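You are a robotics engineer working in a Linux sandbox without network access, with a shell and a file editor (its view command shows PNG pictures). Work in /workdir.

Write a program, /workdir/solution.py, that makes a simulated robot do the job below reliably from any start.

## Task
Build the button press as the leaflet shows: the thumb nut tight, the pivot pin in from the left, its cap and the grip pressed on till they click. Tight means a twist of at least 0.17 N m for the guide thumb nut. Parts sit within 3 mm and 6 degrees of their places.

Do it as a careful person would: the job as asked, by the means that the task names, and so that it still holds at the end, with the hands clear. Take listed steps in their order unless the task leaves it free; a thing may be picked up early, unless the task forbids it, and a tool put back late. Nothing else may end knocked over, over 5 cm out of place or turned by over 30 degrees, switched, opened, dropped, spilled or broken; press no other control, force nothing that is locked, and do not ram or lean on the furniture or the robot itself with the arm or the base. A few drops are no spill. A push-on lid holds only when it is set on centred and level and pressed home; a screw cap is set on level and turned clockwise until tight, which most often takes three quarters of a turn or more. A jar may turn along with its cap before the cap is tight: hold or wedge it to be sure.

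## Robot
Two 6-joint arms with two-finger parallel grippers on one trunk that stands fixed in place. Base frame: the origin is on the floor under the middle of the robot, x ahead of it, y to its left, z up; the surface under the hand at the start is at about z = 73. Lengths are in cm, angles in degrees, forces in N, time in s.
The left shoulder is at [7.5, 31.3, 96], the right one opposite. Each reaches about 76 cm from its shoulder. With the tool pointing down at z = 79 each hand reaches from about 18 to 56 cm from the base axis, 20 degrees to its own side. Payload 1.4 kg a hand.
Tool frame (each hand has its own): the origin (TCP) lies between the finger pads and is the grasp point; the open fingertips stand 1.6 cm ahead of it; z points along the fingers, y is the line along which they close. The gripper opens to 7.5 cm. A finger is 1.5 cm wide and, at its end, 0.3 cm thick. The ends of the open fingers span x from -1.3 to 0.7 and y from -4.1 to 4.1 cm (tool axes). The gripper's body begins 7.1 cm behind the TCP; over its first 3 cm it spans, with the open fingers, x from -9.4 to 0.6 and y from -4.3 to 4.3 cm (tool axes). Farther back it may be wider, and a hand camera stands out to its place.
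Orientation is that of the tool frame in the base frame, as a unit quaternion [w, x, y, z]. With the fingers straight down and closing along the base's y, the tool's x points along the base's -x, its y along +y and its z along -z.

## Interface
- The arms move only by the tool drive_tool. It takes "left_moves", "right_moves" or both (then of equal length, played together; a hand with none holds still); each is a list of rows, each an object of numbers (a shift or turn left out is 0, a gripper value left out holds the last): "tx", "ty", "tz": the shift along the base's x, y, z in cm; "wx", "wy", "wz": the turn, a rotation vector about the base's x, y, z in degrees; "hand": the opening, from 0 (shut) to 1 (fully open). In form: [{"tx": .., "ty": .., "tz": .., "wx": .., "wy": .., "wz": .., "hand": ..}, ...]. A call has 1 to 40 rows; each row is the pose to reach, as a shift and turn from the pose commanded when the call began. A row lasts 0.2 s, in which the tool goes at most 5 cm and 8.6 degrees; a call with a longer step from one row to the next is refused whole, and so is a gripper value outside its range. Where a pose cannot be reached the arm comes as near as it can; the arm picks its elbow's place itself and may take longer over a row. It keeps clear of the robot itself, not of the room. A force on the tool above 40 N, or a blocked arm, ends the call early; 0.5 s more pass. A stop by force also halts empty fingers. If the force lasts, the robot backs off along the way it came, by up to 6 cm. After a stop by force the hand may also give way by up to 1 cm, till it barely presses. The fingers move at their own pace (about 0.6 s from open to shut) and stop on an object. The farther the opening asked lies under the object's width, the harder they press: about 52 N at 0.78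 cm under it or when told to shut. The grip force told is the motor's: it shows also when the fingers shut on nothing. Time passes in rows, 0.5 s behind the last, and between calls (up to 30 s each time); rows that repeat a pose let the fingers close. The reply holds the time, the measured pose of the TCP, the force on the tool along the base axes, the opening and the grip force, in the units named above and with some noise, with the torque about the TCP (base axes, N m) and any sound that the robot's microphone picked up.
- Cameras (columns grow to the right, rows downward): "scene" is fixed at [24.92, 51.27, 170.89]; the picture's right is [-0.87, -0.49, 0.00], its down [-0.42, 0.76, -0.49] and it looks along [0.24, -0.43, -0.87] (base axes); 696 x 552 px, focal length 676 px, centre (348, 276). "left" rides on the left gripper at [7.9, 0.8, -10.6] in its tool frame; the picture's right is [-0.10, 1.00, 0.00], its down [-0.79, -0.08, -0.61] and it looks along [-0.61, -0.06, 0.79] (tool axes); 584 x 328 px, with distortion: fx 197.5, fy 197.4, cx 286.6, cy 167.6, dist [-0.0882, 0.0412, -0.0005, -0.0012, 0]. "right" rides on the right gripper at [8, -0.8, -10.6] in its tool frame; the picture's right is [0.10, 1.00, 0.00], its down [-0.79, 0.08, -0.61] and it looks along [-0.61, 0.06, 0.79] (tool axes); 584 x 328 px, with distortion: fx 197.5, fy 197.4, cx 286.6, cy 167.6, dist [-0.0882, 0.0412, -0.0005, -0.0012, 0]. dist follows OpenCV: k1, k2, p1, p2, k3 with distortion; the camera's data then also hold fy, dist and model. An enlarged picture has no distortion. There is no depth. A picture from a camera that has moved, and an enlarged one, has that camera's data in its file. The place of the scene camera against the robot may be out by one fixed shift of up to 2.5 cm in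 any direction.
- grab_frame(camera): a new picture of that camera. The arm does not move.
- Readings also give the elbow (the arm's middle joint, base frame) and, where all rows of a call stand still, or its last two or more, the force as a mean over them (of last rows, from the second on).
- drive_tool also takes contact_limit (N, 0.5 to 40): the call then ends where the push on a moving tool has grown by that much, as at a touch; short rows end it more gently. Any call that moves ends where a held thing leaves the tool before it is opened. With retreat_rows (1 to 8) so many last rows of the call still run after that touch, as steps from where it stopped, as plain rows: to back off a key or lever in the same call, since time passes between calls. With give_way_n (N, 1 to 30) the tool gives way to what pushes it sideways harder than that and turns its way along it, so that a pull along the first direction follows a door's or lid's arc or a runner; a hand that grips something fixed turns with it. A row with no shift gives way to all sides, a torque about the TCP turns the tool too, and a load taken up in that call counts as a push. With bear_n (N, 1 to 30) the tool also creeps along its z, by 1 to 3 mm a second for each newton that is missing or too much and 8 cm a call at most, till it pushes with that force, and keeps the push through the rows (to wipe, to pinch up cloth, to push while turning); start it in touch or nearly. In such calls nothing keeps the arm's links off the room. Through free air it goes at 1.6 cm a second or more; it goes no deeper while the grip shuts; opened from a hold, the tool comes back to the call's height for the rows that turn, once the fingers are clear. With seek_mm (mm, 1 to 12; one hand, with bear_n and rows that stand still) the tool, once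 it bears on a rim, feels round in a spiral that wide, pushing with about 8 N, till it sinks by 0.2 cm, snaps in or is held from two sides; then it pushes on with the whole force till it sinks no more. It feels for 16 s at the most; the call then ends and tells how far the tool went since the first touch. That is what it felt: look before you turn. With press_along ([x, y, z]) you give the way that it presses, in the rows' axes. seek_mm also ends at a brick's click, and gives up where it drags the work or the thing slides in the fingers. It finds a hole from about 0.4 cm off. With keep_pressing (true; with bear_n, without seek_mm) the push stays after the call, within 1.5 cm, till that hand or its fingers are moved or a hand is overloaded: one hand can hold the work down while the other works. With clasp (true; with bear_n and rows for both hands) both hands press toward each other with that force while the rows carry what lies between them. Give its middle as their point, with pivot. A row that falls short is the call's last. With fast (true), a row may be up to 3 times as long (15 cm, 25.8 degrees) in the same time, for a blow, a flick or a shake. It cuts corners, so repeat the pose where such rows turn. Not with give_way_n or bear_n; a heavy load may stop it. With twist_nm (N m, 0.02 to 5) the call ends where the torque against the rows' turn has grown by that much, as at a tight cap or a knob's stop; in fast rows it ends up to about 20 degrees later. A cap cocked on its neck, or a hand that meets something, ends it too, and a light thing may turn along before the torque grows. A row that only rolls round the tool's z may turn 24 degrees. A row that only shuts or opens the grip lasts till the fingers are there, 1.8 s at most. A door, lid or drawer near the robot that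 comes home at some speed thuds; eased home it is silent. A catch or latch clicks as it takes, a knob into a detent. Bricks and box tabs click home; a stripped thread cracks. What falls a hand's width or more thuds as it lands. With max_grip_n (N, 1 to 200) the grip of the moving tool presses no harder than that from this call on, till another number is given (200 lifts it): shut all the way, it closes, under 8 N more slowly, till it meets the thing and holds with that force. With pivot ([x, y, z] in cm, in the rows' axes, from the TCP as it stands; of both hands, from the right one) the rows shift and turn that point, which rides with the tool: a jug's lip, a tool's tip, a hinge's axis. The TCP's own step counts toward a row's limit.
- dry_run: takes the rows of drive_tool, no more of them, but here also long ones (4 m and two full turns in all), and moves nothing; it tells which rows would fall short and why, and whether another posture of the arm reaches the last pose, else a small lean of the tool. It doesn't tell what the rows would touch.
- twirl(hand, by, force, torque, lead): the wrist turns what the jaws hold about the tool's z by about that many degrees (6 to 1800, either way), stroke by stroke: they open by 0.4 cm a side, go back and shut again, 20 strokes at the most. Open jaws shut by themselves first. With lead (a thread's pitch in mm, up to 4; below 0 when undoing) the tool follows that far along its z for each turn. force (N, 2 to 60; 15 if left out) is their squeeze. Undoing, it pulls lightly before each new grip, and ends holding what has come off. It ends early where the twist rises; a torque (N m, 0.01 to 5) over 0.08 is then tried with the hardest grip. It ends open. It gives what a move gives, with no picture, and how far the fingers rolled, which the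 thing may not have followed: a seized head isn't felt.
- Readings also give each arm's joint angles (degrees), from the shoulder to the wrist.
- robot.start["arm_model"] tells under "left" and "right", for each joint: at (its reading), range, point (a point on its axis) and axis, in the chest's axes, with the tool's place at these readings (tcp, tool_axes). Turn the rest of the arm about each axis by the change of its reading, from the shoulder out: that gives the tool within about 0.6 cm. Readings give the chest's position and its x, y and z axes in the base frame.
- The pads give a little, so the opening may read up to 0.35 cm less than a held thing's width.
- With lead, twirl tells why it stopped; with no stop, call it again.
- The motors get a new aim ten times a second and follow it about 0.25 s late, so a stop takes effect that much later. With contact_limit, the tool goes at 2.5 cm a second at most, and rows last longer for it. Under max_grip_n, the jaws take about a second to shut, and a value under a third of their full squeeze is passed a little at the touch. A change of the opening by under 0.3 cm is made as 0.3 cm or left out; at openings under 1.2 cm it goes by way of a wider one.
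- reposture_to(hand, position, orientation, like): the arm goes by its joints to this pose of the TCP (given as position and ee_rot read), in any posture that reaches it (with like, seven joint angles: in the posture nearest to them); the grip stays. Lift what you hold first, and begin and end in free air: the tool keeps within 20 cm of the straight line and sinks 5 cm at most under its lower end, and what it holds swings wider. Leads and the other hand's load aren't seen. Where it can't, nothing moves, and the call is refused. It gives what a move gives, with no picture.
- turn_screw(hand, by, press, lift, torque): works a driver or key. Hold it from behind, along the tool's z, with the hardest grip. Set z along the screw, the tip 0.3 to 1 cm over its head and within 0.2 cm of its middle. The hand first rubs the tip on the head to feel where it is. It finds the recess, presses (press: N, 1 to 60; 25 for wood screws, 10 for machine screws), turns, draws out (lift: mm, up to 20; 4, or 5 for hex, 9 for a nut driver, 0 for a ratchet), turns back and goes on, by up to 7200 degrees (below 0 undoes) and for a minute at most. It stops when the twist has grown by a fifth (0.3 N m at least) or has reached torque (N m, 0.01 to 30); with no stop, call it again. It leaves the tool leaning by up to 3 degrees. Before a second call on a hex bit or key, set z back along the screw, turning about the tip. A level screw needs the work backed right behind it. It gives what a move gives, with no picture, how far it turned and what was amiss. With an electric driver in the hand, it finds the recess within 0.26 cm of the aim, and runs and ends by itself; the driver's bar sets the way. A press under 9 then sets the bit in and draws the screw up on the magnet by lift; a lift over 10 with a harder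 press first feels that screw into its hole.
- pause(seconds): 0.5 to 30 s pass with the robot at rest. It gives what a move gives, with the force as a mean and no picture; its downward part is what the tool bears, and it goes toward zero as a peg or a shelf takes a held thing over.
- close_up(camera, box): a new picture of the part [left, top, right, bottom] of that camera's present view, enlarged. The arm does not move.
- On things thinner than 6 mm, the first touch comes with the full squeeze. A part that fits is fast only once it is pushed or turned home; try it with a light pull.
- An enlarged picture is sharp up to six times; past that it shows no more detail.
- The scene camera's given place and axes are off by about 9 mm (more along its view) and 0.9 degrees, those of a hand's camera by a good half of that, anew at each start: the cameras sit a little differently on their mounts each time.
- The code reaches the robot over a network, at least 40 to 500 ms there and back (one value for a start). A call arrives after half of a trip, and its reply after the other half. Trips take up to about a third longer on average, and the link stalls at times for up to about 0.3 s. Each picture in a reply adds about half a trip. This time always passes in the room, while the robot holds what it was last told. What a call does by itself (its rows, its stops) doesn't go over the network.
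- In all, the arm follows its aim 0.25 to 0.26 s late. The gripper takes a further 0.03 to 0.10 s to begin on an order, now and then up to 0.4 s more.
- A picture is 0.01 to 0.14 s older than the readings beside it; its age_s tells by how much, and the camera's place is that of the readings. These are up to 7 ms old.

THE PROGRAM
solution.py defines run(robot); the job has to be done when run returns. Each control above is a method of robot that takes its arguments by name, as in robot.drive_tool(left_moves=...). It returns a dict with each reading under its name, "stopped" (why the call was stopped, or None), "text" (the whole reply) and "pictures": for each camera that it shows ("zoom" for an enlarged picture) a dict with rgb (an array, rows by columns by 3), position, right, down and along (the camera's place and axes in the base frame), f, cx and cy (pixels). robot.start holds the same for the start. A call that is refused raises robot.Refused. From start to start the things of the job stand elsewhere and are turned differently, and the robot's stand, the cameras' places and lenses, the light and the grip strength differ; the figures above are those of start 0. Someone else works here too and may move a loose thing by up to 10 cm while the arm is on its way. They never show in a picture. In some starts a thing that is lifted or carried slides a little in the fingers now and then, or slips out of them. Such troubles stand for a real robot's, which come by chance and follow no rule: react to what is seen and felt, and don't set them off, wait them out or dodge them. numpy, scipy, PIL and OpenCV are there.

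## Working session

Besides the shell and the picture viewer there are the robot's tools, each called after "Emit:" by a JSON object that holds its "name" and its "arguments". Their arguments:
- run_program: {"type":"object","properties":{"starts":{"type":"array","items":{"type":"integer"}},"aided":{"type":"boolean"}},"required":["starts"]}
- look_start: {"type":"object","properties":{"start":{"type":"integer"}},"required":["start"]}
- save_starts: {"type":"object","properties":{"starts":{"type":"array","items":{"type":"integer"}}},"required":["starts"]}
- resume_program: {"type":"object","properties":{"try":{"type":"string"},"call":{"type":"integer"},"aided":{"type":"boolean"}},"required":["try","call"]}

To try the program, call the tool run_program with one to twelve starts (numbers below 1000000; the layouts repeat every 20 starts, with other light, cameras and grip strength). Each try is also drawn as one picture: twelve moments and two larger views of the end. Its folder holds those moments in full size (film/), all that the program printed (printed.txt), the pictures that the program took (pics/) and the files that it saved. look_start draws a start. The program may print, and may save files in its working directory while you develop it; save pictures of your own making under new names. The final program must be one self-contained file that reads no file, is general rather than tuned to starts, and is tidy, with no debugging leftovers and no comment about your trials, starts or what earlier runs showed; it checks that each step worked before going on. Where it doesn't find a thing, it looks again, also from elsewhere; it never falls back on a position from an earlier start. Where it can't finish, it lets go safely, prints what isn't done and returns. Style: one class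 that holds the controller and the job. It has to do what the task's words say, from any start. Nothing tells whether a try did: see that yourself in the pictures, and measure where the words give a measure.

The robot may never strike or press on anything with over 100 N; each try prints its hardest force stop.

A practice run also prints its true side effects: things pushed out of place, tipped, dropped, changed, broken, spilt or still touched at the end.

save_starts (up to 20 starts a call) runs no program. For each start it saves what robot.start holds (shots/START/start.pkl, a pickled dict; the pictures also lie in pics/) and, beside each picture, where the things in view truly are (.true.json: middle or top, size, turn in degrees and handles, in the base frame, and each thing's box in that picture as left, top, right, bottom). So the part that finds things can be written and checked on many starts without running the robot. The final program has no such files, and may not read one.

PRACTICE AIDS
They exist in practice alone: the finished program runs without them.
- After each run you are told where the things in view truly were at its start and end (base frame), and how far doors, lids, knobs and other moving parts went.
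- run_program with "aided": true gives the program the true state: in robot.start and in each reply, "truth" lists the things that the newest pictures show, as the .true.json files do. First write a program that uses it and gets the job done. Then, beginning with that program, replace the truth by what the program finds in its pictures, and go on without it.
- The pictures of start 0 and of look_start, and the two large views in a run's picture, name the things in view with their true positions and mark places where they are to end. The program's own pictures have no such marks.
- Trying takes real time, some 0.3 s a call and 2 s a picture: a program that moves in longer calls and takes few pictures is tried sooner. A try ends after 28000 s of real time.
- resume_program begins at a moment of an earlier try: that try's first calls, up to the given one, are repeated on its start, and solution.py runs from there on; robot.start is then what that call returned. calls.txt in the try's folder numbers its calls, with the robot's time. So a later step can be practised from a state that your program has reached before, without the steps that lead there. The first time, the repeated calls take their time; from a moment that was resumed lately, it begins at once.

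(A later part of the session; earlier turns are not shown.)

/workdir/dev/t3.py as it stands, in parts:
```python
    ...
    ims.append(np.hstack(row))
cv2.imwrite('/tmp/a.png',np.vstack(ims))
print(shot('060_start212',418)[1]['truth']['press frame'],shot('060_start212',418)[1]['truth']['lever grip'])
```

Emit:
{"name": "run_program", "arguments": {"starts": [289,290,291,292,293,294,295,296,297,298,299,300], "aided": false}}

```text
start 289: the program ran to its end; ended at 1787 s after 1083 calls; force stops 0; side effects: none; picture: runs/074_start289/film.png
truly, at the start (base frame, cm): press frame middle [62.0, -15.2, 85.1], turned -19.0 degrees; lower die middle [51.5, 6.7, 76.4], turned -73.0 degrees; guide bush middle [36.7, 31.6, 74.8], turned -108.0 degrees; return spring middle [37.0, 15.2, 74.2], turned -69.0 degrees; press ram middle [32.7, 25.1, 78.0], turned -40.0 degrees; press lever middle [37.0, -31.6, 74.0], turned -13.0 degrees; pivot pin middle [49.8, 12.0, 77.0], turned -73.0 degrees; edge guide middle [61.1, -42.3, 74.1], turned -95.0 degrees; pivot cap middle [44.8, -9.8, 73.8], turned 96.0 degrees; lever grip middle [53.1, -51.1, 74.4], turned 3.0 degrees; guide thumb nut middle [56.3, -33.6, 73.9], turned 155.0 degrees; die block middle [49.8, 12.0, 74.6], turned -73.0 degrees; torn waist middle [39.0, -81.0, 74.7], turned -90.0 degrees
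truly, at the end (base frame, cm): press frame middle [47.9, -10.8, 85.1], turned -88.0 degrees; lower die middle [43.6, -9.2, 78.9], turned 59.0 degrees; guide bush middle [43.6, -9.3, 89.5], turned -104.0 degrees; return spring middle [43.5, -9.3, 92.5], turned -129.0 degrees; press ram middle [43.5, -9.3, 89.7], turned -78.0 degrees; press lever middle [41.7, -9.4, 95.7], turned -88.0 degrees; pivot pin middle [49.2, -8.9, 95.7], turned 2.0 degrees; edge guide middle [43.8, -15.5, 79.8], turned -88.0 degrees; pivot cap middle [49.3, -11.9, 95.7], turned 2.0 degrees; lever grip middle [32.7, -9.6, 95.6], turned 98.0 degrees; guide thumb nut middle [43.9, -15.8, 80.2], turned 169.0 degrees
The press is built.

start 290: the program ran to its end; ended at 2351 s after 1126 calls; force stops 0; side effects: none; picture: runs/074_start290/film.png
truly, at the start (base frame, cm): press frame middle [60.0, -12.8, 85.1], turned -9.0 degrees; lower die middle [55.7, 10.9, 76.4], turned -82.0 degrees; guide bush middle [39.9, 30.4, 74.8], turned 153.0 degrees; return spring middle [42.3, 12.7, 74.2], turned 146.0 degrees; press ram middle [32.1, 29.3, 78.0], turned -123.0 degrees; press lever middle [34.5, -27.6, 74.0], turned 0.0 degrees; pivot pin middle [54.9, 16.4, 77.0], turned -82.0 degrees; edge guide middle [42.1, -13.2, 74.1], turned -92.0 degrees; pivot cap middle [31.7, -5.8, 73.8], turned -27.0 degrees; lever grip middle [45.9, -31.4, 74.4], turned -54.0 degrees; guide thumb nut middle [40.9, -22.7, 73.9], turned 36.0 degrees; die block middle [54.9, 16.4, 74.6], turned -82.0 degrees; torn waist middle [34.0, -76.0, 74.7], turned -90.0 degrees
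truly, at the end (base frame, cm): press frame middle [47.6, -8.0, 85.1], turned -82.0 degrees; lower die middle [43.1, -7.0, 78.9], turned -73.0 degrees; guide bush middle [43.1, -7.0, 89.5], turned 96.0 degrees; return spring middle [43.0, -7.0, 92.5], turned 126.0 degrees; press ram middle [43.1, -7.0, 89.7], turned -165.0 degrees; press lever middle [41.2, -7.1, 95.7], turned -82.0 degrees; pivot pin middle [48.6, -6.0, 95.7], turned 8.0 degrees; edge guide middle [44.1, -13.1, 79.8], turned -81.0 degrees; pivot cap middle [49.0, -8.9, 95.7], turned 8.0 degrees; lever grip middle [32.2, -8.5, 95.6], turned -83.0 degrees; guide thumb nut middle [44.1, -13.5, 80.2], turned 30.0 degrees
Trying again, as the frame has been moved
The press is built.

start 291: the program ran to its end; ended at 1923 s after 1190 calls; force stops 0; side effects: none; picture: runs/074_start291/film.png
truly, at the start (base frame, cm): press frame middle [65.4, -14.0, 85.1], turned -92.0 degrees; lower die middle [55.7, 18.9, 76.4], turned -104.0 degrees; guide bush middle [38.1, 18.3, 74.8], turned -114.0 degrees; return spring middle [42.3, -9.7, 74.2], turned -27.0 degrees; press ram middle [62.5, 28.8, 78.0], turned -42.0 degrees; press lever middle [32.5, -24.1, 74.0], turned -6.0 degrees; pivot pin middle [57.1, 24.2, 77.0], turned -104.0 degrees; edge guide middle [53.4, 7.2, 74.1], turned -171.0 degrees; pivot cap middle [37.0, -14.0, 73.8], turned 0.0 degrees; lever grip middle [59.0, -41.0, 74.4], turned 118.0 degrees; guide thumb nut middle [48.3, -20.8, 73.9], turned -177.0 degrees; torn waist middle [39.0, -76.0, 74.7], turned -90.0 degrees; pink coat button middle [61.2, 58.2, 74.2], turned 146.0 degrees
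truly, at the end (base frame, cm): press frame middle [48.5, -10.7, 85.1], turned -90.0 degrees; lower die middle [44.3, -8.9, 78.9], turned -151.0 degrees; guide bush middle [44.2, -8.9, 89.5], turned 152.0 degrees; return spring middle [44.1, -8.8, 92.5], turned -57.0 degrees; press ram middle [44.2, -8.9, 89.7], turned -92.0 degrees; press lever middle [42.3, -9.0, 95.7], turned -90.0 degrees; pivot pin middle [49.8, -8.9, 95.7], turned 180.0 degrees; edge guide middle [44.2, -15.2, 79.8], turned -91.0 degrees; pivot cap middle [49.8, -11.8, 95.7], turned 0.0 degrees; lever grip middle [33.3, -8.9, 95.6], turned -91.0 degrees; guide thumb nut middle [44.2, -15.5, 80.2], turned -107.0 degrees
The press is built.

start 292: the program ran to its end; ended at 1704 s after 991 calls; force stops 0; side effects: none; picture: runs/074_start292/film.png
truly, at the start (base frame, cm): press frame middle [54.0, -9.7, 85.1], turned -91.0 degrees; lower die middle [47.6, 16.0, 76.4], turned -117.0 degrees; guide bush middle [38.1, 2.4, 74.8], turned 161.0 degrees; return spring middle [53.1, 6.9, 74.2], turned -116.0 degrees; press ram middle [59.6, 26.8, 78.0], turned 88.0 degrees; press lever middle [41.1, -35.8, 74.0], turned -2.0 degrees; pivot pin middle [50.1, 20.9, 77.0], turned -117.0 degrees; edge guide middle [59.1, -28.4, 74.1], turned 142.0 degrees; pivot cap middle [42.8, -23.5, 73.8], turned -103.0 degrees; lever grip middle [51.7, -53.9, 74.4], turned -112.0 degrees; guide thumb nut middle [58.4, -36.2, 73.9], turned -70.0 degrees; die block middle [50.1, 20.9, 74.6], turned -117.0 degrees; torn waist middle [39.0, -81.0, 74.7], turned -90.0 degrees; pink coat button middle [61.2, 53.2, 74.2], turned 146.0 degrees; blue coat button middle [61.3, 57.5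, 74.2], turned -82.0 degrees
truly, at the end (base frame, cm): press frame middle [46.0, -9.0, 85.1], turned -82.0 degrees; lower die middle [41.6, -7.8, 78.9], turned -141.0 degrees; guide bush middle [41.5, -7.8, 89.5], turned 60.0 degrees; return spring middle [41.4, -7.7, 92.5], turned -129.0 degrees; press ram middle [41.4, -7.8, 89.7], turned 45.0 degrees; press lever middle [39.5, -8.0, 95.7], turned -82.0 degrees; pivot pin middle [47.0, -7.0, 95.7], turned -172.0 degrees; edge guide middle [42.3, -14.1, 79.8], turned -82.0 degrees; pivot cap middle [47.4, -9.9, 95.7], turned 8.0 degrees; lever grip middle [30.6, -9.2, 95.6], turned -83.0 degrees; guide thumb nut middle [42.4, -14.4, 80.2], turned -7.0 degrees
Trying again, as the bush slipped out of the left hand
The press is built.

start 293: the program ran to its end; ended at 1836 s after 1087 calls; force stops 0; side effects: none; picture: runs/074_start293/film.png
truly, at the start (base frame, cm): press frame middle [66.9, -31.0, 85.1], turned -81.0 degrees; lower die middle [51.6, 8.4, 76.4], turned -67.0 degrees; guide bush middle [36.2, 33.5, 74.8], turned -135.0 degrees; return spring middle [37.9, 28.0, 74.2], turned -30.0 degrees; press ram middle [44.1, 28.5, 78.0], turned 171.0 degrees; press lever middle [38.0, -26.7, 74.0], turned -1.0 degrees; pivot pin middle [49.5, 13.5, 77.0], turned -67.0 degrees; edge guide middle [38.3, -5.3, 74.1], turned -66.0 degrees; pivot cap middle [43.6, -33.0, 73.8], turned 122.0 degrees; lever grip middle [44.2, -42.3, 74.4], turned 168.0 degrees; guide thumb nut middle [29.7, -38.6, 73.9], turned 57.0 degrees; die block middle [49.5, 13.5, 74.6], turned -67.0 degrees
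truly, at the end (base frame, cm): press frame middle [48.7, -9.5, 85.1], turned -86.0 degrees; lower die middle [44.3, -8.1, 78.9], turned -93.0 degrees; guide bush middle [44.3, -8.0, 89.5], turned -176.0 degrees; return spring middle [44.3, -8.0, 92.5], turned -63.0 degrees; press ram middle [44.3, -8.0, 89.7], turned 125.0 degrees; press lever middle [42.3, -8.3, 95.7], turned -86.0 degrees; pivot pin middle [49.9, -7.5, 95.7], turned 4.0 degrees; edge guide middle [44.7, -14.4, 79.8], turned -86.0 degrees; pivot cap middle [50.1, -10.4, 95.7], turned 4.0 degrees; lever grip middle [33.4, -8.9, 95.6], turned -87.0 degrees; guide thumb nut middle [44.8, -14.6, 80.2], turned 87.0 degrees
The press is built.

start 294: the program ran to its end; ended at 1809 s after 1028 calls; force stops 0; side effects: none; picture: runs/074_start294/film.png
truly, at the start (base frame, cm): press frame middle [39.9, -15.8, 85.1], turned 90.0 degrees; lower die middle [56.9, 1.6, 76.4], turned -69.0 degrees; guide bush middle [30.8, 3.9, 74.8], turned 50.0 degrees; return spring middle [58.7, -20.1, 74.2], turned -87.0 degrees; press ram middle [46.0, 15.4, 78.0], turned 76.0 degrees; press lever middle [32.2, -38.7, 74.0], turned -23.0 degrees; pivot pin middle [54.9, 6.8, 77.0], turned -69.0 degrees; edge guide middle [42.8, -52.5, 74.1], turned 37.0 degrees; pivot cap middle [44.7, -32.0, 73.8], turned 20.0 degrees; lever grip middle [58.6, -60.3, 74.4], turned 104.0 degrees; guide thumb nut middle [61.8, -33.5, 73.9], turned 48.0 degrees; die block middle [54.9, 6.8, 74.6], turned -69.0 degrees
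truly, at the end (base frame, cm): press frame middle [45.3, -14.9, 85.1], turned -83.0 degrees; lower die middle [40.9, -13.6, 78.9], turned 81.0 degrees; guide bush middle [40.8, -13.7, 89.5], turned 22.0 degrees; return spring middle [40.7, -13.6, 92.5], turned -95.0 degrees; press ram middle [40.7, -13.7, 89.7], turned 55.0 degrees; press lever middle [38.9, -13.9, 95.7], turned -83.0 degrees; pivot pin middle [46.3, -12.8, 95.7], turned 7.0 degrees; edge guide middle [41.5, -19.9, 79.8], turned -83.0 degrees; pivot cap middle [46.7, -15.7, 95.7], turned 7.0 degrees; lever grip middle [29.9, -15.0, 95.6], turned 99.0 degrees; guide thumb nut middle [41.6, -20.2, 80.2], turned 105.0 degrees
The press is built.

start 295: the program ran to its end; ended at 1567 s after 873 calls; force stops 0; side effects: none; picture: runs/074_start295/film.png
truly, at the start (base frame, cm): press frame middle [52.6, -16.3, 85.1], turned -79.0 degrees; lower die middle [45.0, 1.7, 76.4], turned -114.0 degrees; guide bush middle [45.9, 20.4, 74.8], turned -98.0 degrees; return spring middle [60.1, 26.6, 74.2], turned 177.0 degrees; press ram middle [58.4, 13.9, 78.0], turned -147.0 degrees; press lever middle [34.6, -44.0, 74.0], turned 17.0 degrees; pivot pin middle [47.3, 6.7, 77.0], turned -114.0 degrees; edge guide middle [44.2, -37.2, 74.1], turned 140.0 degrees; pivot cap middle [66.5, -33.7, 73.8], turned 165.0 degrees; lever grip middle [58.5, -42.4, 74.4], turned 90.0 degrees; guide thumb nut middle [53.4, -33.8, 73.9], turned 26.0 degrees; pink coat button middle [61.2, 43.2, 74.2], turned 146.0 degrees; blue coat button middle [61.3, 47.5, 74.2], turned -82.0 degrees; black coat button middle [65.5, 43.1, 74.2], turned 12.0 degrees; teal coat button middle [65.3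, 47.4, 74.2], turned -28.0 degrees; shallow button tray middle [65.5, 47.5, 73.8], turned -90.0 degrees
truly, at the end (base frame, cm): press frame middle [48.2, -15.2, 85.1], turned -86.0 degrees; lower die middle [43.8, -13.7, 78.9], turned 11.0 degrees; guide bush middle [43.9, -13.6, 89.5], turned -126.0 degrees; return spring middle [43.9, -13.7, 92.5], turned 125.0 degrees; press ram middle [43.9, -13.6, 89.7], turned -176.0 degrees; press lever middle [41.9, -13.8, 95.7], turned -86.0 degrees; pivot pin middle [49.4, -13.2, 95.7], turned 4.0 degrees; edge guide middle [44.2, -19.9, 79.8], turned -87.0 degrees; pivot cap middle [49.6, -16.2, 95.7], turned 4.0 degrees; lever grip middle [32.9, -14.5, 95.6], turned -110.0 degrees; guide thumb nut middle [44.3, -20.3, 80.2], turned 54.0 degrees
The press is built.

start 296: the program ran to its end; ended at 1678 s after 952 calls; force stops 0; side effects: none; picture: runs/074_start296/film.png
truly, at the start (base frame, cm): press frame middle [55.1, -12.9, 85.1], turned -2.0 degrees; lower die middle [51.3, 4.0, 76.4], turned -94.0 degrees; guide bush middle [50.9, 24.2, 74.8], turned 82.0 degrees; return spring middle [36.5, 13.7, 74.2], turned -118.0 degrees; press ram middle [38.2, 28.6, 78.0], turned -142.0 degrees; press lever middle [34.6, -31.0, 74.0], turned -6.0 degrees; pivot pin middle [51.8, 9.5, 77.0], turned -94.0 degrees; edge guide middle [27.6, -13.2, 74.1], turned 139.0 degrees; pivot cap middle [37.8, -13.0, 73.8], turned 56.0 degrees; lever grip middle [30.7, -46.8, 74.4], turned 118.0 degrees; guide thumb nut middle [47.7, -42.8, 73.9], turned 169.0 degrees; die block middle [51.8, 9.5, 74.6], turned -94.0 degrees; leaflet middle [71.0, 21.1, 86.3], turned -86.0 degrees
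truly, at the end (base frame, cm): press frame middle [46.2, -13.0, 85.1], turned -87.0 degrees; lower die middle [41.9, -11.4, 78.9], turned 28.0 degrees; guide bush middle [41.8, -11.4, 89.5], turned 56.0 degrees; return spring middle [41.9, -11.4, 92.5], turned -160.0 degrees; press ram middle [41.8, -11.4, 89.7], turned 161.0 degrees; press lever middle [39.9, -11.6, 95.7], turned -87.0 degrees; pivot pin middle [47.4, -11.0, 95.7], turned -177.0 degrees; edge guide middle [42.1, -17.7, 79.8], turned -88.0 degrees; pivot cap middle [47.6, -13.9, 95.7], turned 3.0 degrees; lever grip middle [30.9, -12.1, 95.6], turned -87.0 degrees; guide thumb nut middle [42.2, -18.0, 80.2], turned -158.0 degrees
The press is built.

start 297: the program ran to its end; ended at 1772 s after 1047 calls; force stops 0; side effects: none; picture: runs/074_start297/film.png
truly, at the start (base frame, cm): press frame middle [46.9, -14.5, 85.1], turned 179.0 degrees; lower die middle [50.1, 7.4, 76.4], turned -98.0 degrees; guide bush middle [29.4, -17.5, 74.8], turned -23.0 degrees; return spring middle [58.7, -0.2, 74.2], turned -152.0 degrees; press ram middle [43.1, 24.6, 78.0], turned 123.0 degrees; press lever middle [30.1, -39.1, 74.0], turned -28.0 degrees; pivot pin middle [50.9, 12.9, 77.0], turned -98.0 degrees; edge guide middle [42.3, -54.4, 74.1], turned -64.0 degrees; pivot cap middle [32.9, -23.1, 73.8], turned 143.0 degrees; lever grip middle [53.5, -41.7, 74.4], turned 109.0 degrees; guide thumb nut middle [45.8, -47.0, 73.9], turned -127.0 degrees; die block middle [50.9, 12.9, 74.6], turned -98.0 degrees
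truly, at the end (base frame, cm): press frame middle [47.6, -11.0, 85.1], turned -89.0 degrees; lower die middle [43.3, -9.3, 78.9], turned 13.0 degrees; guide bush middle [43.3, -9.3, 89.5], turned -71.0 degrees; return spring middle [43.3, -9.3, 92.5], turned 150.0 degrees; press ram middle [43.3, -9.2, 89.7], turned 84.0 degrees; press lever middle [41.4, -9.3, 95.7], turned -89.0 degrees; pivot pin middle [48.9, -9.1, 95.7], turned 1.0 degrees; edge guide middle [43.4, -15.6, 79.8], turned -89.0 degrees; pivot cap middle [49.0, -12.0, 95.7], turned 1.0 degrees; lever grip middle [32.4, -9.5, 95.6], turned -90.0 degrees; guide thumb nut middle [43.5, -15.9, 80.2], turned -87.0 degrees
The press is built.

start 298: the program ran to its end; ended at 1964 s after 1191 calls; force stops 0; side effects: none; picture: runs/074_start298/film.png
truly, at the start (base frame, cm): press frame middle [53.6, -2.4, 85.1], turned -102.0 degrees; lower die middle [49.3, 17.4, 76.4], turned -82.0 degrees; guide bush middle [36.8, 33.0, 74.8], turned 23.0 degrees; return spring middle [46.7, 36.9, 74.2], turned -70.0 degrees; press ram middle [51.6, 29.2, 78.0], turned -165.0 degrees; press lever middle [39.0, -27.8, 74.0], turned 2.0 degrees; pivot pin middle [48.6, 22.8, 77.0], turned -82.0 degrees; edge guide middle [60.3, -23.8, 74.1], turned -103.0 degrees; pivot cap middle [44.7, -29.8, 73.8], turned 30.0 degrees; lever grip middle [51.6, -43.5, 74.4], turned 59.0 degrees; guide thumb nut middle [32.1, -35.0, 73.9], turned -27.0 degrees; torn waist middle [39.0, -76.0, 74.7], turned -90.0 degrees; die block middle [48.6, 22.8, 74.6], turned -82.0 degrees; pink coat button middle [61.2, 58.2, 74.2], turned 146.0 degrees
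truly, at the end (base frame, cm): press frame middle [46.2, -6.4, 85.1], turned -85.0 degrees; lower die middle [41.8, -5.1, 78.9], turned -102.0 degrees; guide bush middle [41.8, -5.1, 89.5], turned 10.0 degrees; return spring middle [41.7, -5.1, 92.5], turned -94.0 degrees; press ram middle [41.7, -5.1, 89.7], turned -163.0 degrees; press lever middle [39.8, -5.3, 95.7], turned -85.0 degrees; edge guide middle [42.4, -11.4, 79.8], turned -84.0 degrees; pivot cap middle [47.6, -7.3, 95.7], turned 5.0 degrees; lever grip middle [30.9, -6.1, 95.6], turned -86.0 degrees; guide thumb nut middle [42.4, -11.7, 80.2], turned 19.0 degrees
Trying again, as the ram slipped out of the left hand
Trying again, as the pin slipped out of the left hand
Trying again, as the pin slipped out of the left hand
Trying again, as the pin slipped out of the left hand
The press is built.

start 299: the program ran to its end; ended at 1941 s after 1093 calls; force stops 0; side effects: none; picture: runs/074_start299/film.png
truly, at the start (base frame, cm): press frame middle [41.7, -12.4, 85.1], turned 168.0 degrees; lower die middle [61.4, 9.6, 76.4], turned -81.0 degrees; guide bush middle [39.7, 4.0, 74.8], turned -93.0 degrees; return spring middle [34.8, 3.8, 74.2], turned 170.0 degrees; press ram middle [40.5, 27.2, 78.0], turned -113.0 degrees; press lever middle [41.2, -38.8, 74.0], turned 21.0 degrees; pivot pin middle [60.5, 15.0, 77.0], turned -81.0 degrees; edge guide middle [69.0, -23.4, 74.1], turned -55.0 degrees; pivot cap middle [51.3, -32.2, 73.8], turned -121.0 degrees; lever grip middle [53.2, -45.6, 74.4], turned 103.0 degrees; guide thumb nut middle [59.7, -33.7, 73.9], turned 80.0 degrees; pink coat button middle [61.2, 48.2, 74.2], turned 146.0 degrees; blue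 coat button middle [61.3, 52.5, 74.2], turned -82.0 degrees
truly, at the end (base frame, cm): press frame middle [47.4, -7.5, 85.1], turned -84.0 degrees; lower die middle [43.0, -6.2, 78.9], turned 4.0 degrees; guide bush middle [43.0, -6.1, 89.5], turned 101.0 degrees; return spring middle [43.0, -6.0, 92.5], turned -164.0 degrees; press ram middle [43.0, -6.1, 89.7], turned -147.0 degrees; press lever middle [41.0, -6.3, 95.7], turned -85.0 degrees; pivot pin middle [48.5, -5.5, 95.7], turned 6.0 degrees; edge guide middle [43.6, -12.4, 79.8], turned -85.0 degrees; pivot cap middle [48.8, -8.5, 95.7], turned -174.0 degrees; lever grip middle [32.1, -7.2, 95.6], turned -85.0 degrees; guide thumb nut middle [43.6, -12.7, 80.2], turned 127.0 degrees
The press is built.

start 300: the program ran to its end; ended at 2103 s after 1072 calls; force stops 0; side effects: none; picture: runs/074_start300/film.png
truly, at the start (base frame, cm): press frame middle [53.7, 4.1, 85.1], turned -170.0 degrees; lower die middle [50.7, 23.6, 76.4], turned -101.0 degrees; guide bush middle [65.9, 26.4, 74.8], turned -135.0 degrees; return spring middle [32.4, 13.0, 74.2], turned -112.0 degrees; press ram middle [35.1, 36.2, 78.0], turned 2.0 degrees; press lever middle [40.7, -22.8, 74.0], turned -1.0 degrees; pivot pin middle [51.8, 29.0, 77.0], turned -101.0 degrees; edge guide middle [58.5, -18.9, 74.1], turned -127.0 degrees; pivot cap middle [46.7, -23.6, 73.8], turned -147.0 degrees; lever grip middle [43.1, -39.2, 74.4], turned 68.0 degrees; guide thumb nut middle [49.5, -29.1, 73.9], turned 0.0 degrees; die block middle [51.8, 29.0, 74.6], turned -101.0 degrees
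truly, at the end (base frame, cm): press frame middle [45.3, -5.4, 85.1], turned -80.0 degrees; lower die middle [40.8, -4.4, 78.9], turned -146.0 degrees; guide bush middle [40.8, -4.3, 89.5], turned -178.0 degrees; return spring middle [40.9, -4.3, 92.5], turned -155.0 degrees; press ram middle [40.8, -4.3, 89.7], turned -64.0 degrees; press lever middle [38.9, -4.7, 95.7], turned -80.0 degrees; edge guide middle [41.8, -10.6, 79.8], turned -80.0 degrees; pivot cap middle [46.8, -6.2, 95.7], turned -170.0 degrees; lever grip middle [30.0, -6.2, 95.6], turned -93.0 degrees; guide thumb nut middle [42.0, -10.9, 80.2], turned 33.0 degrees
The press is built.
```

```bash
cd /workdir; cat > /tmp/ends74.txt <<'E'
289: 47.9 -10.8 85.1 -88 43.6 -9.2 78.9 59 43.6 -9.3 89.5 -104 43.5 -9.3 92.5 -129 43.5 -9.3 89.7 -78 41.7 -9.4 95.7 -88 49.2 -8.9 95.7 2 43.8 -15.5 79.8 -88 49.3 -11.9 95.7 2 32.7 -9.6 95.6 98 43.9 -15.8 80.2 169
290: 47.6 -8.0 85.1 -82 43.1 -7.0 78.9 -73 43.1 -7.0 89.5 96 43.0 -7.0 92.5 126 43.1 -7.0 89.7 -165 41.2 -7.1 95.7 -82 48.6 -6.0 95.7 8 44.1 -13.1 79.8 -81 49.0 -8.9 95.7 8 32.2 -8.5 95.6 -83 44.1 -13.5 80.2 30
291: 48.5 -10.7 85.1 -90 44.3 -8.9 78.9 -151 44.2 -8.9 89.5 152 44.1 -8.8 92.5 -57 44.2 -8.9 89.7 -92 42.3 -9.0 95.7 -90 49.8 -8.9 95.7 180 44.2 -15.2 79.8 -91 49.8 -11.8 95.7 0 33.3 -8.9 95.6 -91 44.2 -15.5 80.2 -107
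292: 46.0 -9.0 85.1 -82 41.6 -7.8 78.9 -141 41.5 -7.8 89.5 60 41.4 -7.7 92.5 -129 41.4 -7.8 89.7 45 39.5 -8.0 95.7 -82 47.0 -7.0 95.7 -172 42.3 -14.1 79.8 -82 47.4 -9.9 95.7 8 30.6 -9.2 95.6 -83 42.4 -14.4 80.2 -7
293: 48.7 -9.5 85.1 -86 44.3 -8.1 78.9 -93 44.3 -8.0 89.5 -176 44.3 -8.0 92.5 -63 44.3 -8.0 89.7 125 42.3 -8.3 95.7 -86 49.9 -7.5 95.7 4 44.7 -14.4 79.8 -86 50.1 -10.4 95.7 4 33.4 -8.9 95.6 -87 44.8 -14.6 80.2 87
294: 45.3 -14.9 85.1 -83 40.9 -13.6 78.9 81 40.8 -13.7 89.5 22 40.7 -13.6 92.5 -95 40.7 -13.7 89.7 55 38.9 -13.9 95.7 -83 46.3 -12.8 95.7 7 41.5 -19.9 79.8 -83 46.7 -15.7 95.7 7 29.9 -15.0 95.6 99 41.6 -20.2 80.2 105
295: 48.2 -15.2 85.1 -86 43.8 -13.7 78.9 11 43.9 -13.6 89.5 -126 43.9 -13.7 92.5 125 43.9 -13.6 89.7 -176 41.9 -13.8 95.7 -86 49.4 -13.2 95.7 4 44.2 -19.9 79.8 -87 49.6 -16.2 95.7 4 32.9 -14.5 95.6 -110 44.3 -20.3 80.2 54
296: 46.2 -13.0 85.1 -87 41.9 -11.4 78.9 28 41.8 -11.4 89.5 56 41.9 -11.4 92.5 -160 41.8 -11.4 89.7 161 39.9 -11.6 95.7 -87 47.4 -11.0 95.7 -177 42.1 -17.7 79.8 -88 47.6 -13.9 95.7 3 30.9 -12.1 95.6 -87 42.2 -18.0 80.2 -158
297: 47.6 -11.0 85.1 -89 43.3 -9.3 78.9 13 43.3 -9.3 89.5 -71 43.3 -9.3 92.5 150 43.3 -9.2 89.7 84 41.4 -9.3 95.7 -89 48.9 -9.1 95.7 1 43.4 -15.6 79.8 -89 49.0 -12.0 95.7 1 32.4 -9.5 95.6 -90 43.5 -15.9 80.2 -87
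298 (pin from cap): 46.2 -6.4 85.1 -85 41.8 -5.1 78.9 -102 41.8 -5.1 89.5 10 41.7 -5.1 92.5 -94 41.7 -5.1 89.7 -163 39.8 -5.3 95.7 -85 47.35 -4.37 95.7 5 42.4 -11.4 79.8 -84 47.6 -7.3 95.7 5 30.9 -6.1 95.6 -86 42.4 -11.7 80.2 19
299: 47.4 -7.5 85.1 -84 43.0 -6.2 78.9 4 43.0 -6.1 89.5 101 43.0 -6.0 92.5 -164 43.0 -6.1 89.7 -147 41.0 -6.3 95.7 -85 48.5 -5.5 95.7 6 43.6 -12.4 79.8 -85 48.8 -8.5 95.7 -174 32.1 -7.2 95.6 -85 43.6 -12.7 80.2 127
300 (pin from cap): 45.3 -5.4 85.1 -80 40.8 -4.4 78.9 -146 40.8 -4.3 89.5 -178 40.9 -4.3 92.5 -155 40.8 -4.3 89.7 -64 38.9 -4.7 95.7 -80 46.29 -3.3 95.7 10 41.8 -10.6 79.8 -80 46.8 -6.2 95.7 -170 30.0 -6.2 95.6 -93 42.0 -10.9 80.2 33
E
python dev/ends.py /tmp/ends74.txt; ls runs/074_start298/film runs/074_start298; ls runs/074_start298/pics | tail -5
```

```text
289 mm: die 0.3 bush 0.8 spring 1.1 ram 1.1 lever 1.9 pin 1.3 guide 0.4 cap 1.4 grip 0.8 nut 0.8 | worst lever 1.9 | deg 0.0
290 mm: die 1.1 bush 1.1 spring 1.7 ram 1.1 lever 1.3 pin 0.4 guide 0.4 cap 0.3 grip 1.1 nut 0.4 | worst spring 1.7 | deg 1.0
291 mm: die 0.4 bush 0.7 spring 2.0 ram 0.7 lever 1.3 pin 0.5 guide 0.1 cap 0.6 grip 0.8 nut 0.5 | worst spring 2.0 | deg 1.0
292 mm: die 0.5 bush 0.6 spring 2.0 ram 1.6 lever 0.9 pin 0.0 guide 0.9 cap 0.2 grip 1.1 nut 0.2 | worst spring 2.0 | deg 0.0
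293 mm: die 0.8 bush 0.6 spring 0.6 ram 0.6 lever 1.3 pin 1.0 guide 1.1 cap 1.2 grip 1.4 nut 0.6 | worst grip 1.4 | deg 0.0
294 mm: die 0.5 bush 1.0 spring 1.8 ram 1.9 lever 0.6 pin 1.2 guide 0.9 cap 1.3 grip 1.5 nut 0.5 | worst ram 1.9 | deg 0.0
295 mm: die 0.5 bush 1.2 spring 0.5 ram 1.2 lever 1.0 pin 1.0 guide 1.0 cap 0.9 grip 1.2 nut 0.6 | worst bush 1.2 | deg 1.0
296 mm: die 0.4 bush 0.9 spring 0.4 ram 0.9 lever 1.0 pin 1.0 guide 0.6 cap 1.5 grip 1.9 nut 0.8 | worst grip 1.9 | deg 1.0
297 mm: die 0.3 bush 0.3 spring 0.3 ram 1.2 lever 1.3 pin 0.8 guide 0.2 cap 1.4 grip 0.3 nut 0.9 | worst cap 1.4 | deg 0.0
298 (pin from cap) mm: die 0.3 bush 0.3 spring 1.1 ram 1.1 lever 0.5 pin 1.1 guide 0.7 cap 0.7 grip 0.2 nut 0.5 | worst pin 1.1 | deg 1.0
299 mm: die 0.3 bush 0.7 spring 1.7 ram 0.7 lever 0.7 pin 0.5 guide 0.3 cap 0.8 grip 0.2 nut 0.8 | worst spring 1.7 | deg 1.0
300 (pin from cap) mm: die 0.2 bush 0.9 spring 1.2 ram 0.9 lever 1.1 pin 0.9 guide 0.7 cap 1.0 grip 0.2 nut 0.8 | worst spring 1.2 | deg 0.0
runs/074_start298:
calls.txt
film
film.png
pics
printed.txt
solution.py

runs/074_start298/film:
00_0s.png
01_60s.png
02_110s.png
03_187s.png
04_305s.png
05_474s.png
06_654s.png
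07_861s.png
08_1064s.png
09_1323s.png
10_1638s.png
11_1964s.png
989_zoom.png
991_zoom.json
991_zoom.png
995_zoom.json
995_zoom.png
```

View /workdir/runs/074_start298/film.png

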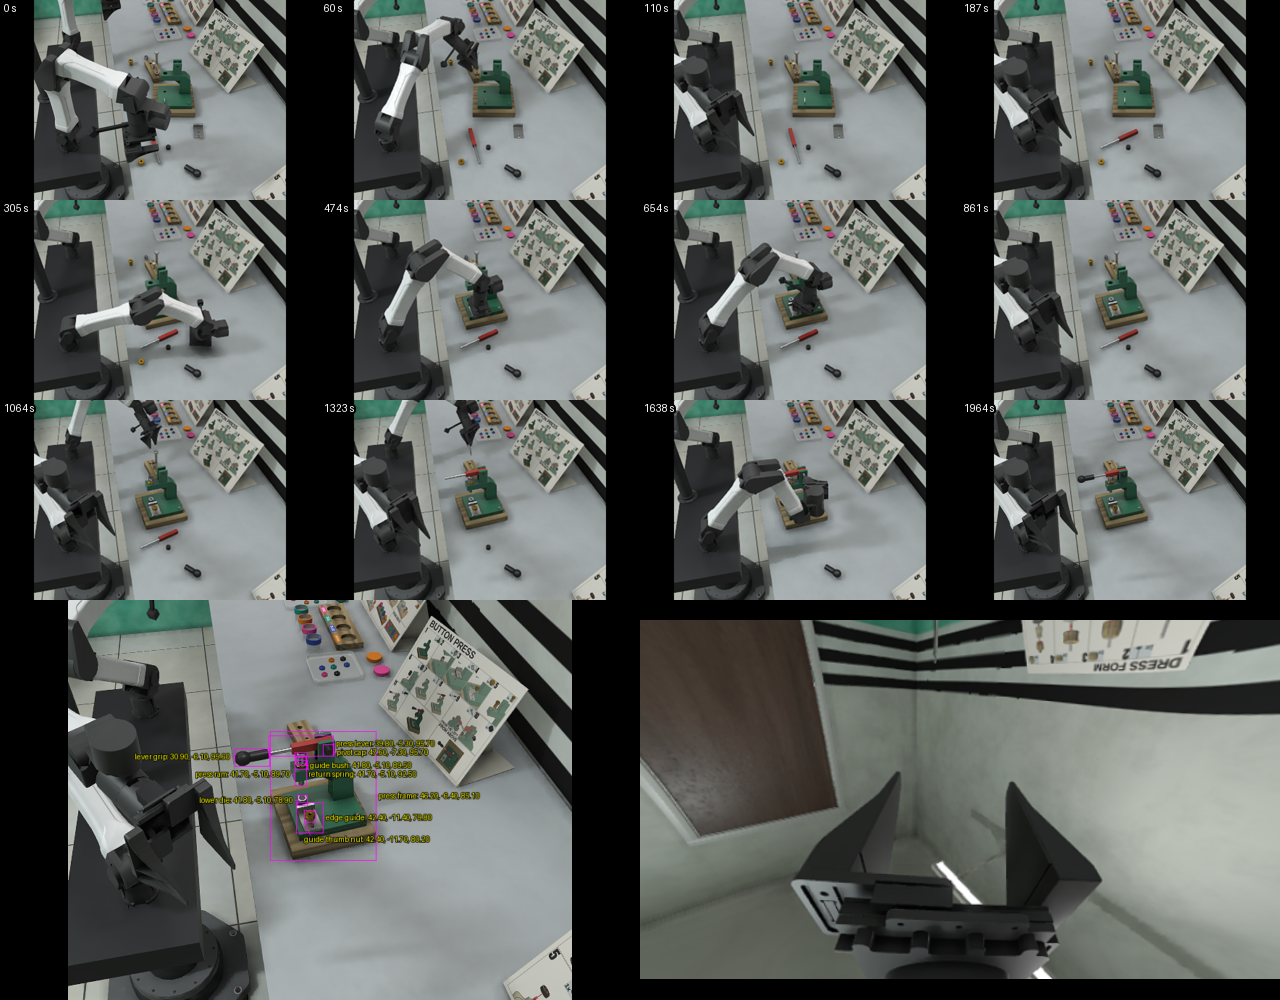

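```bash
cd /workdir; python - <<'E'
import glob,cv2,numpy as np,os
rows=[]
for r in ('298','300'):
    f=sorted(glob.glob(f'runs/074_start{r}/pics/*_zoom.png'),key=lambda p:int(os.path.basename(p).split('_')[0]))[-14:]
    f=[f[i] for i in (0,3,5,7,9,10,11,12)]
    ims=[]
    for p in f:
        a=cv2.imread(p);s=300/max(a.shape[:2]);a=cv2.resize(a,None,fx=s,fy=s,interpolation=cv2.INTER_AREA);b=np.zeros((300,300,3),np.uint8);b[:a.shape[0],:a.shape[1]]=a
        cv2.putText(b,r+' '+os.path.basename(p)[:-9],(4,16),0,.55,(0,255,255),1);ims.append(b)
    rows+=[np.hstack(ims[:4]),np.hstack(ims[4:])]
cv2.imwrite('/tmp/a.png',np.vstack(rows))
E
```

```text
(no output)
```

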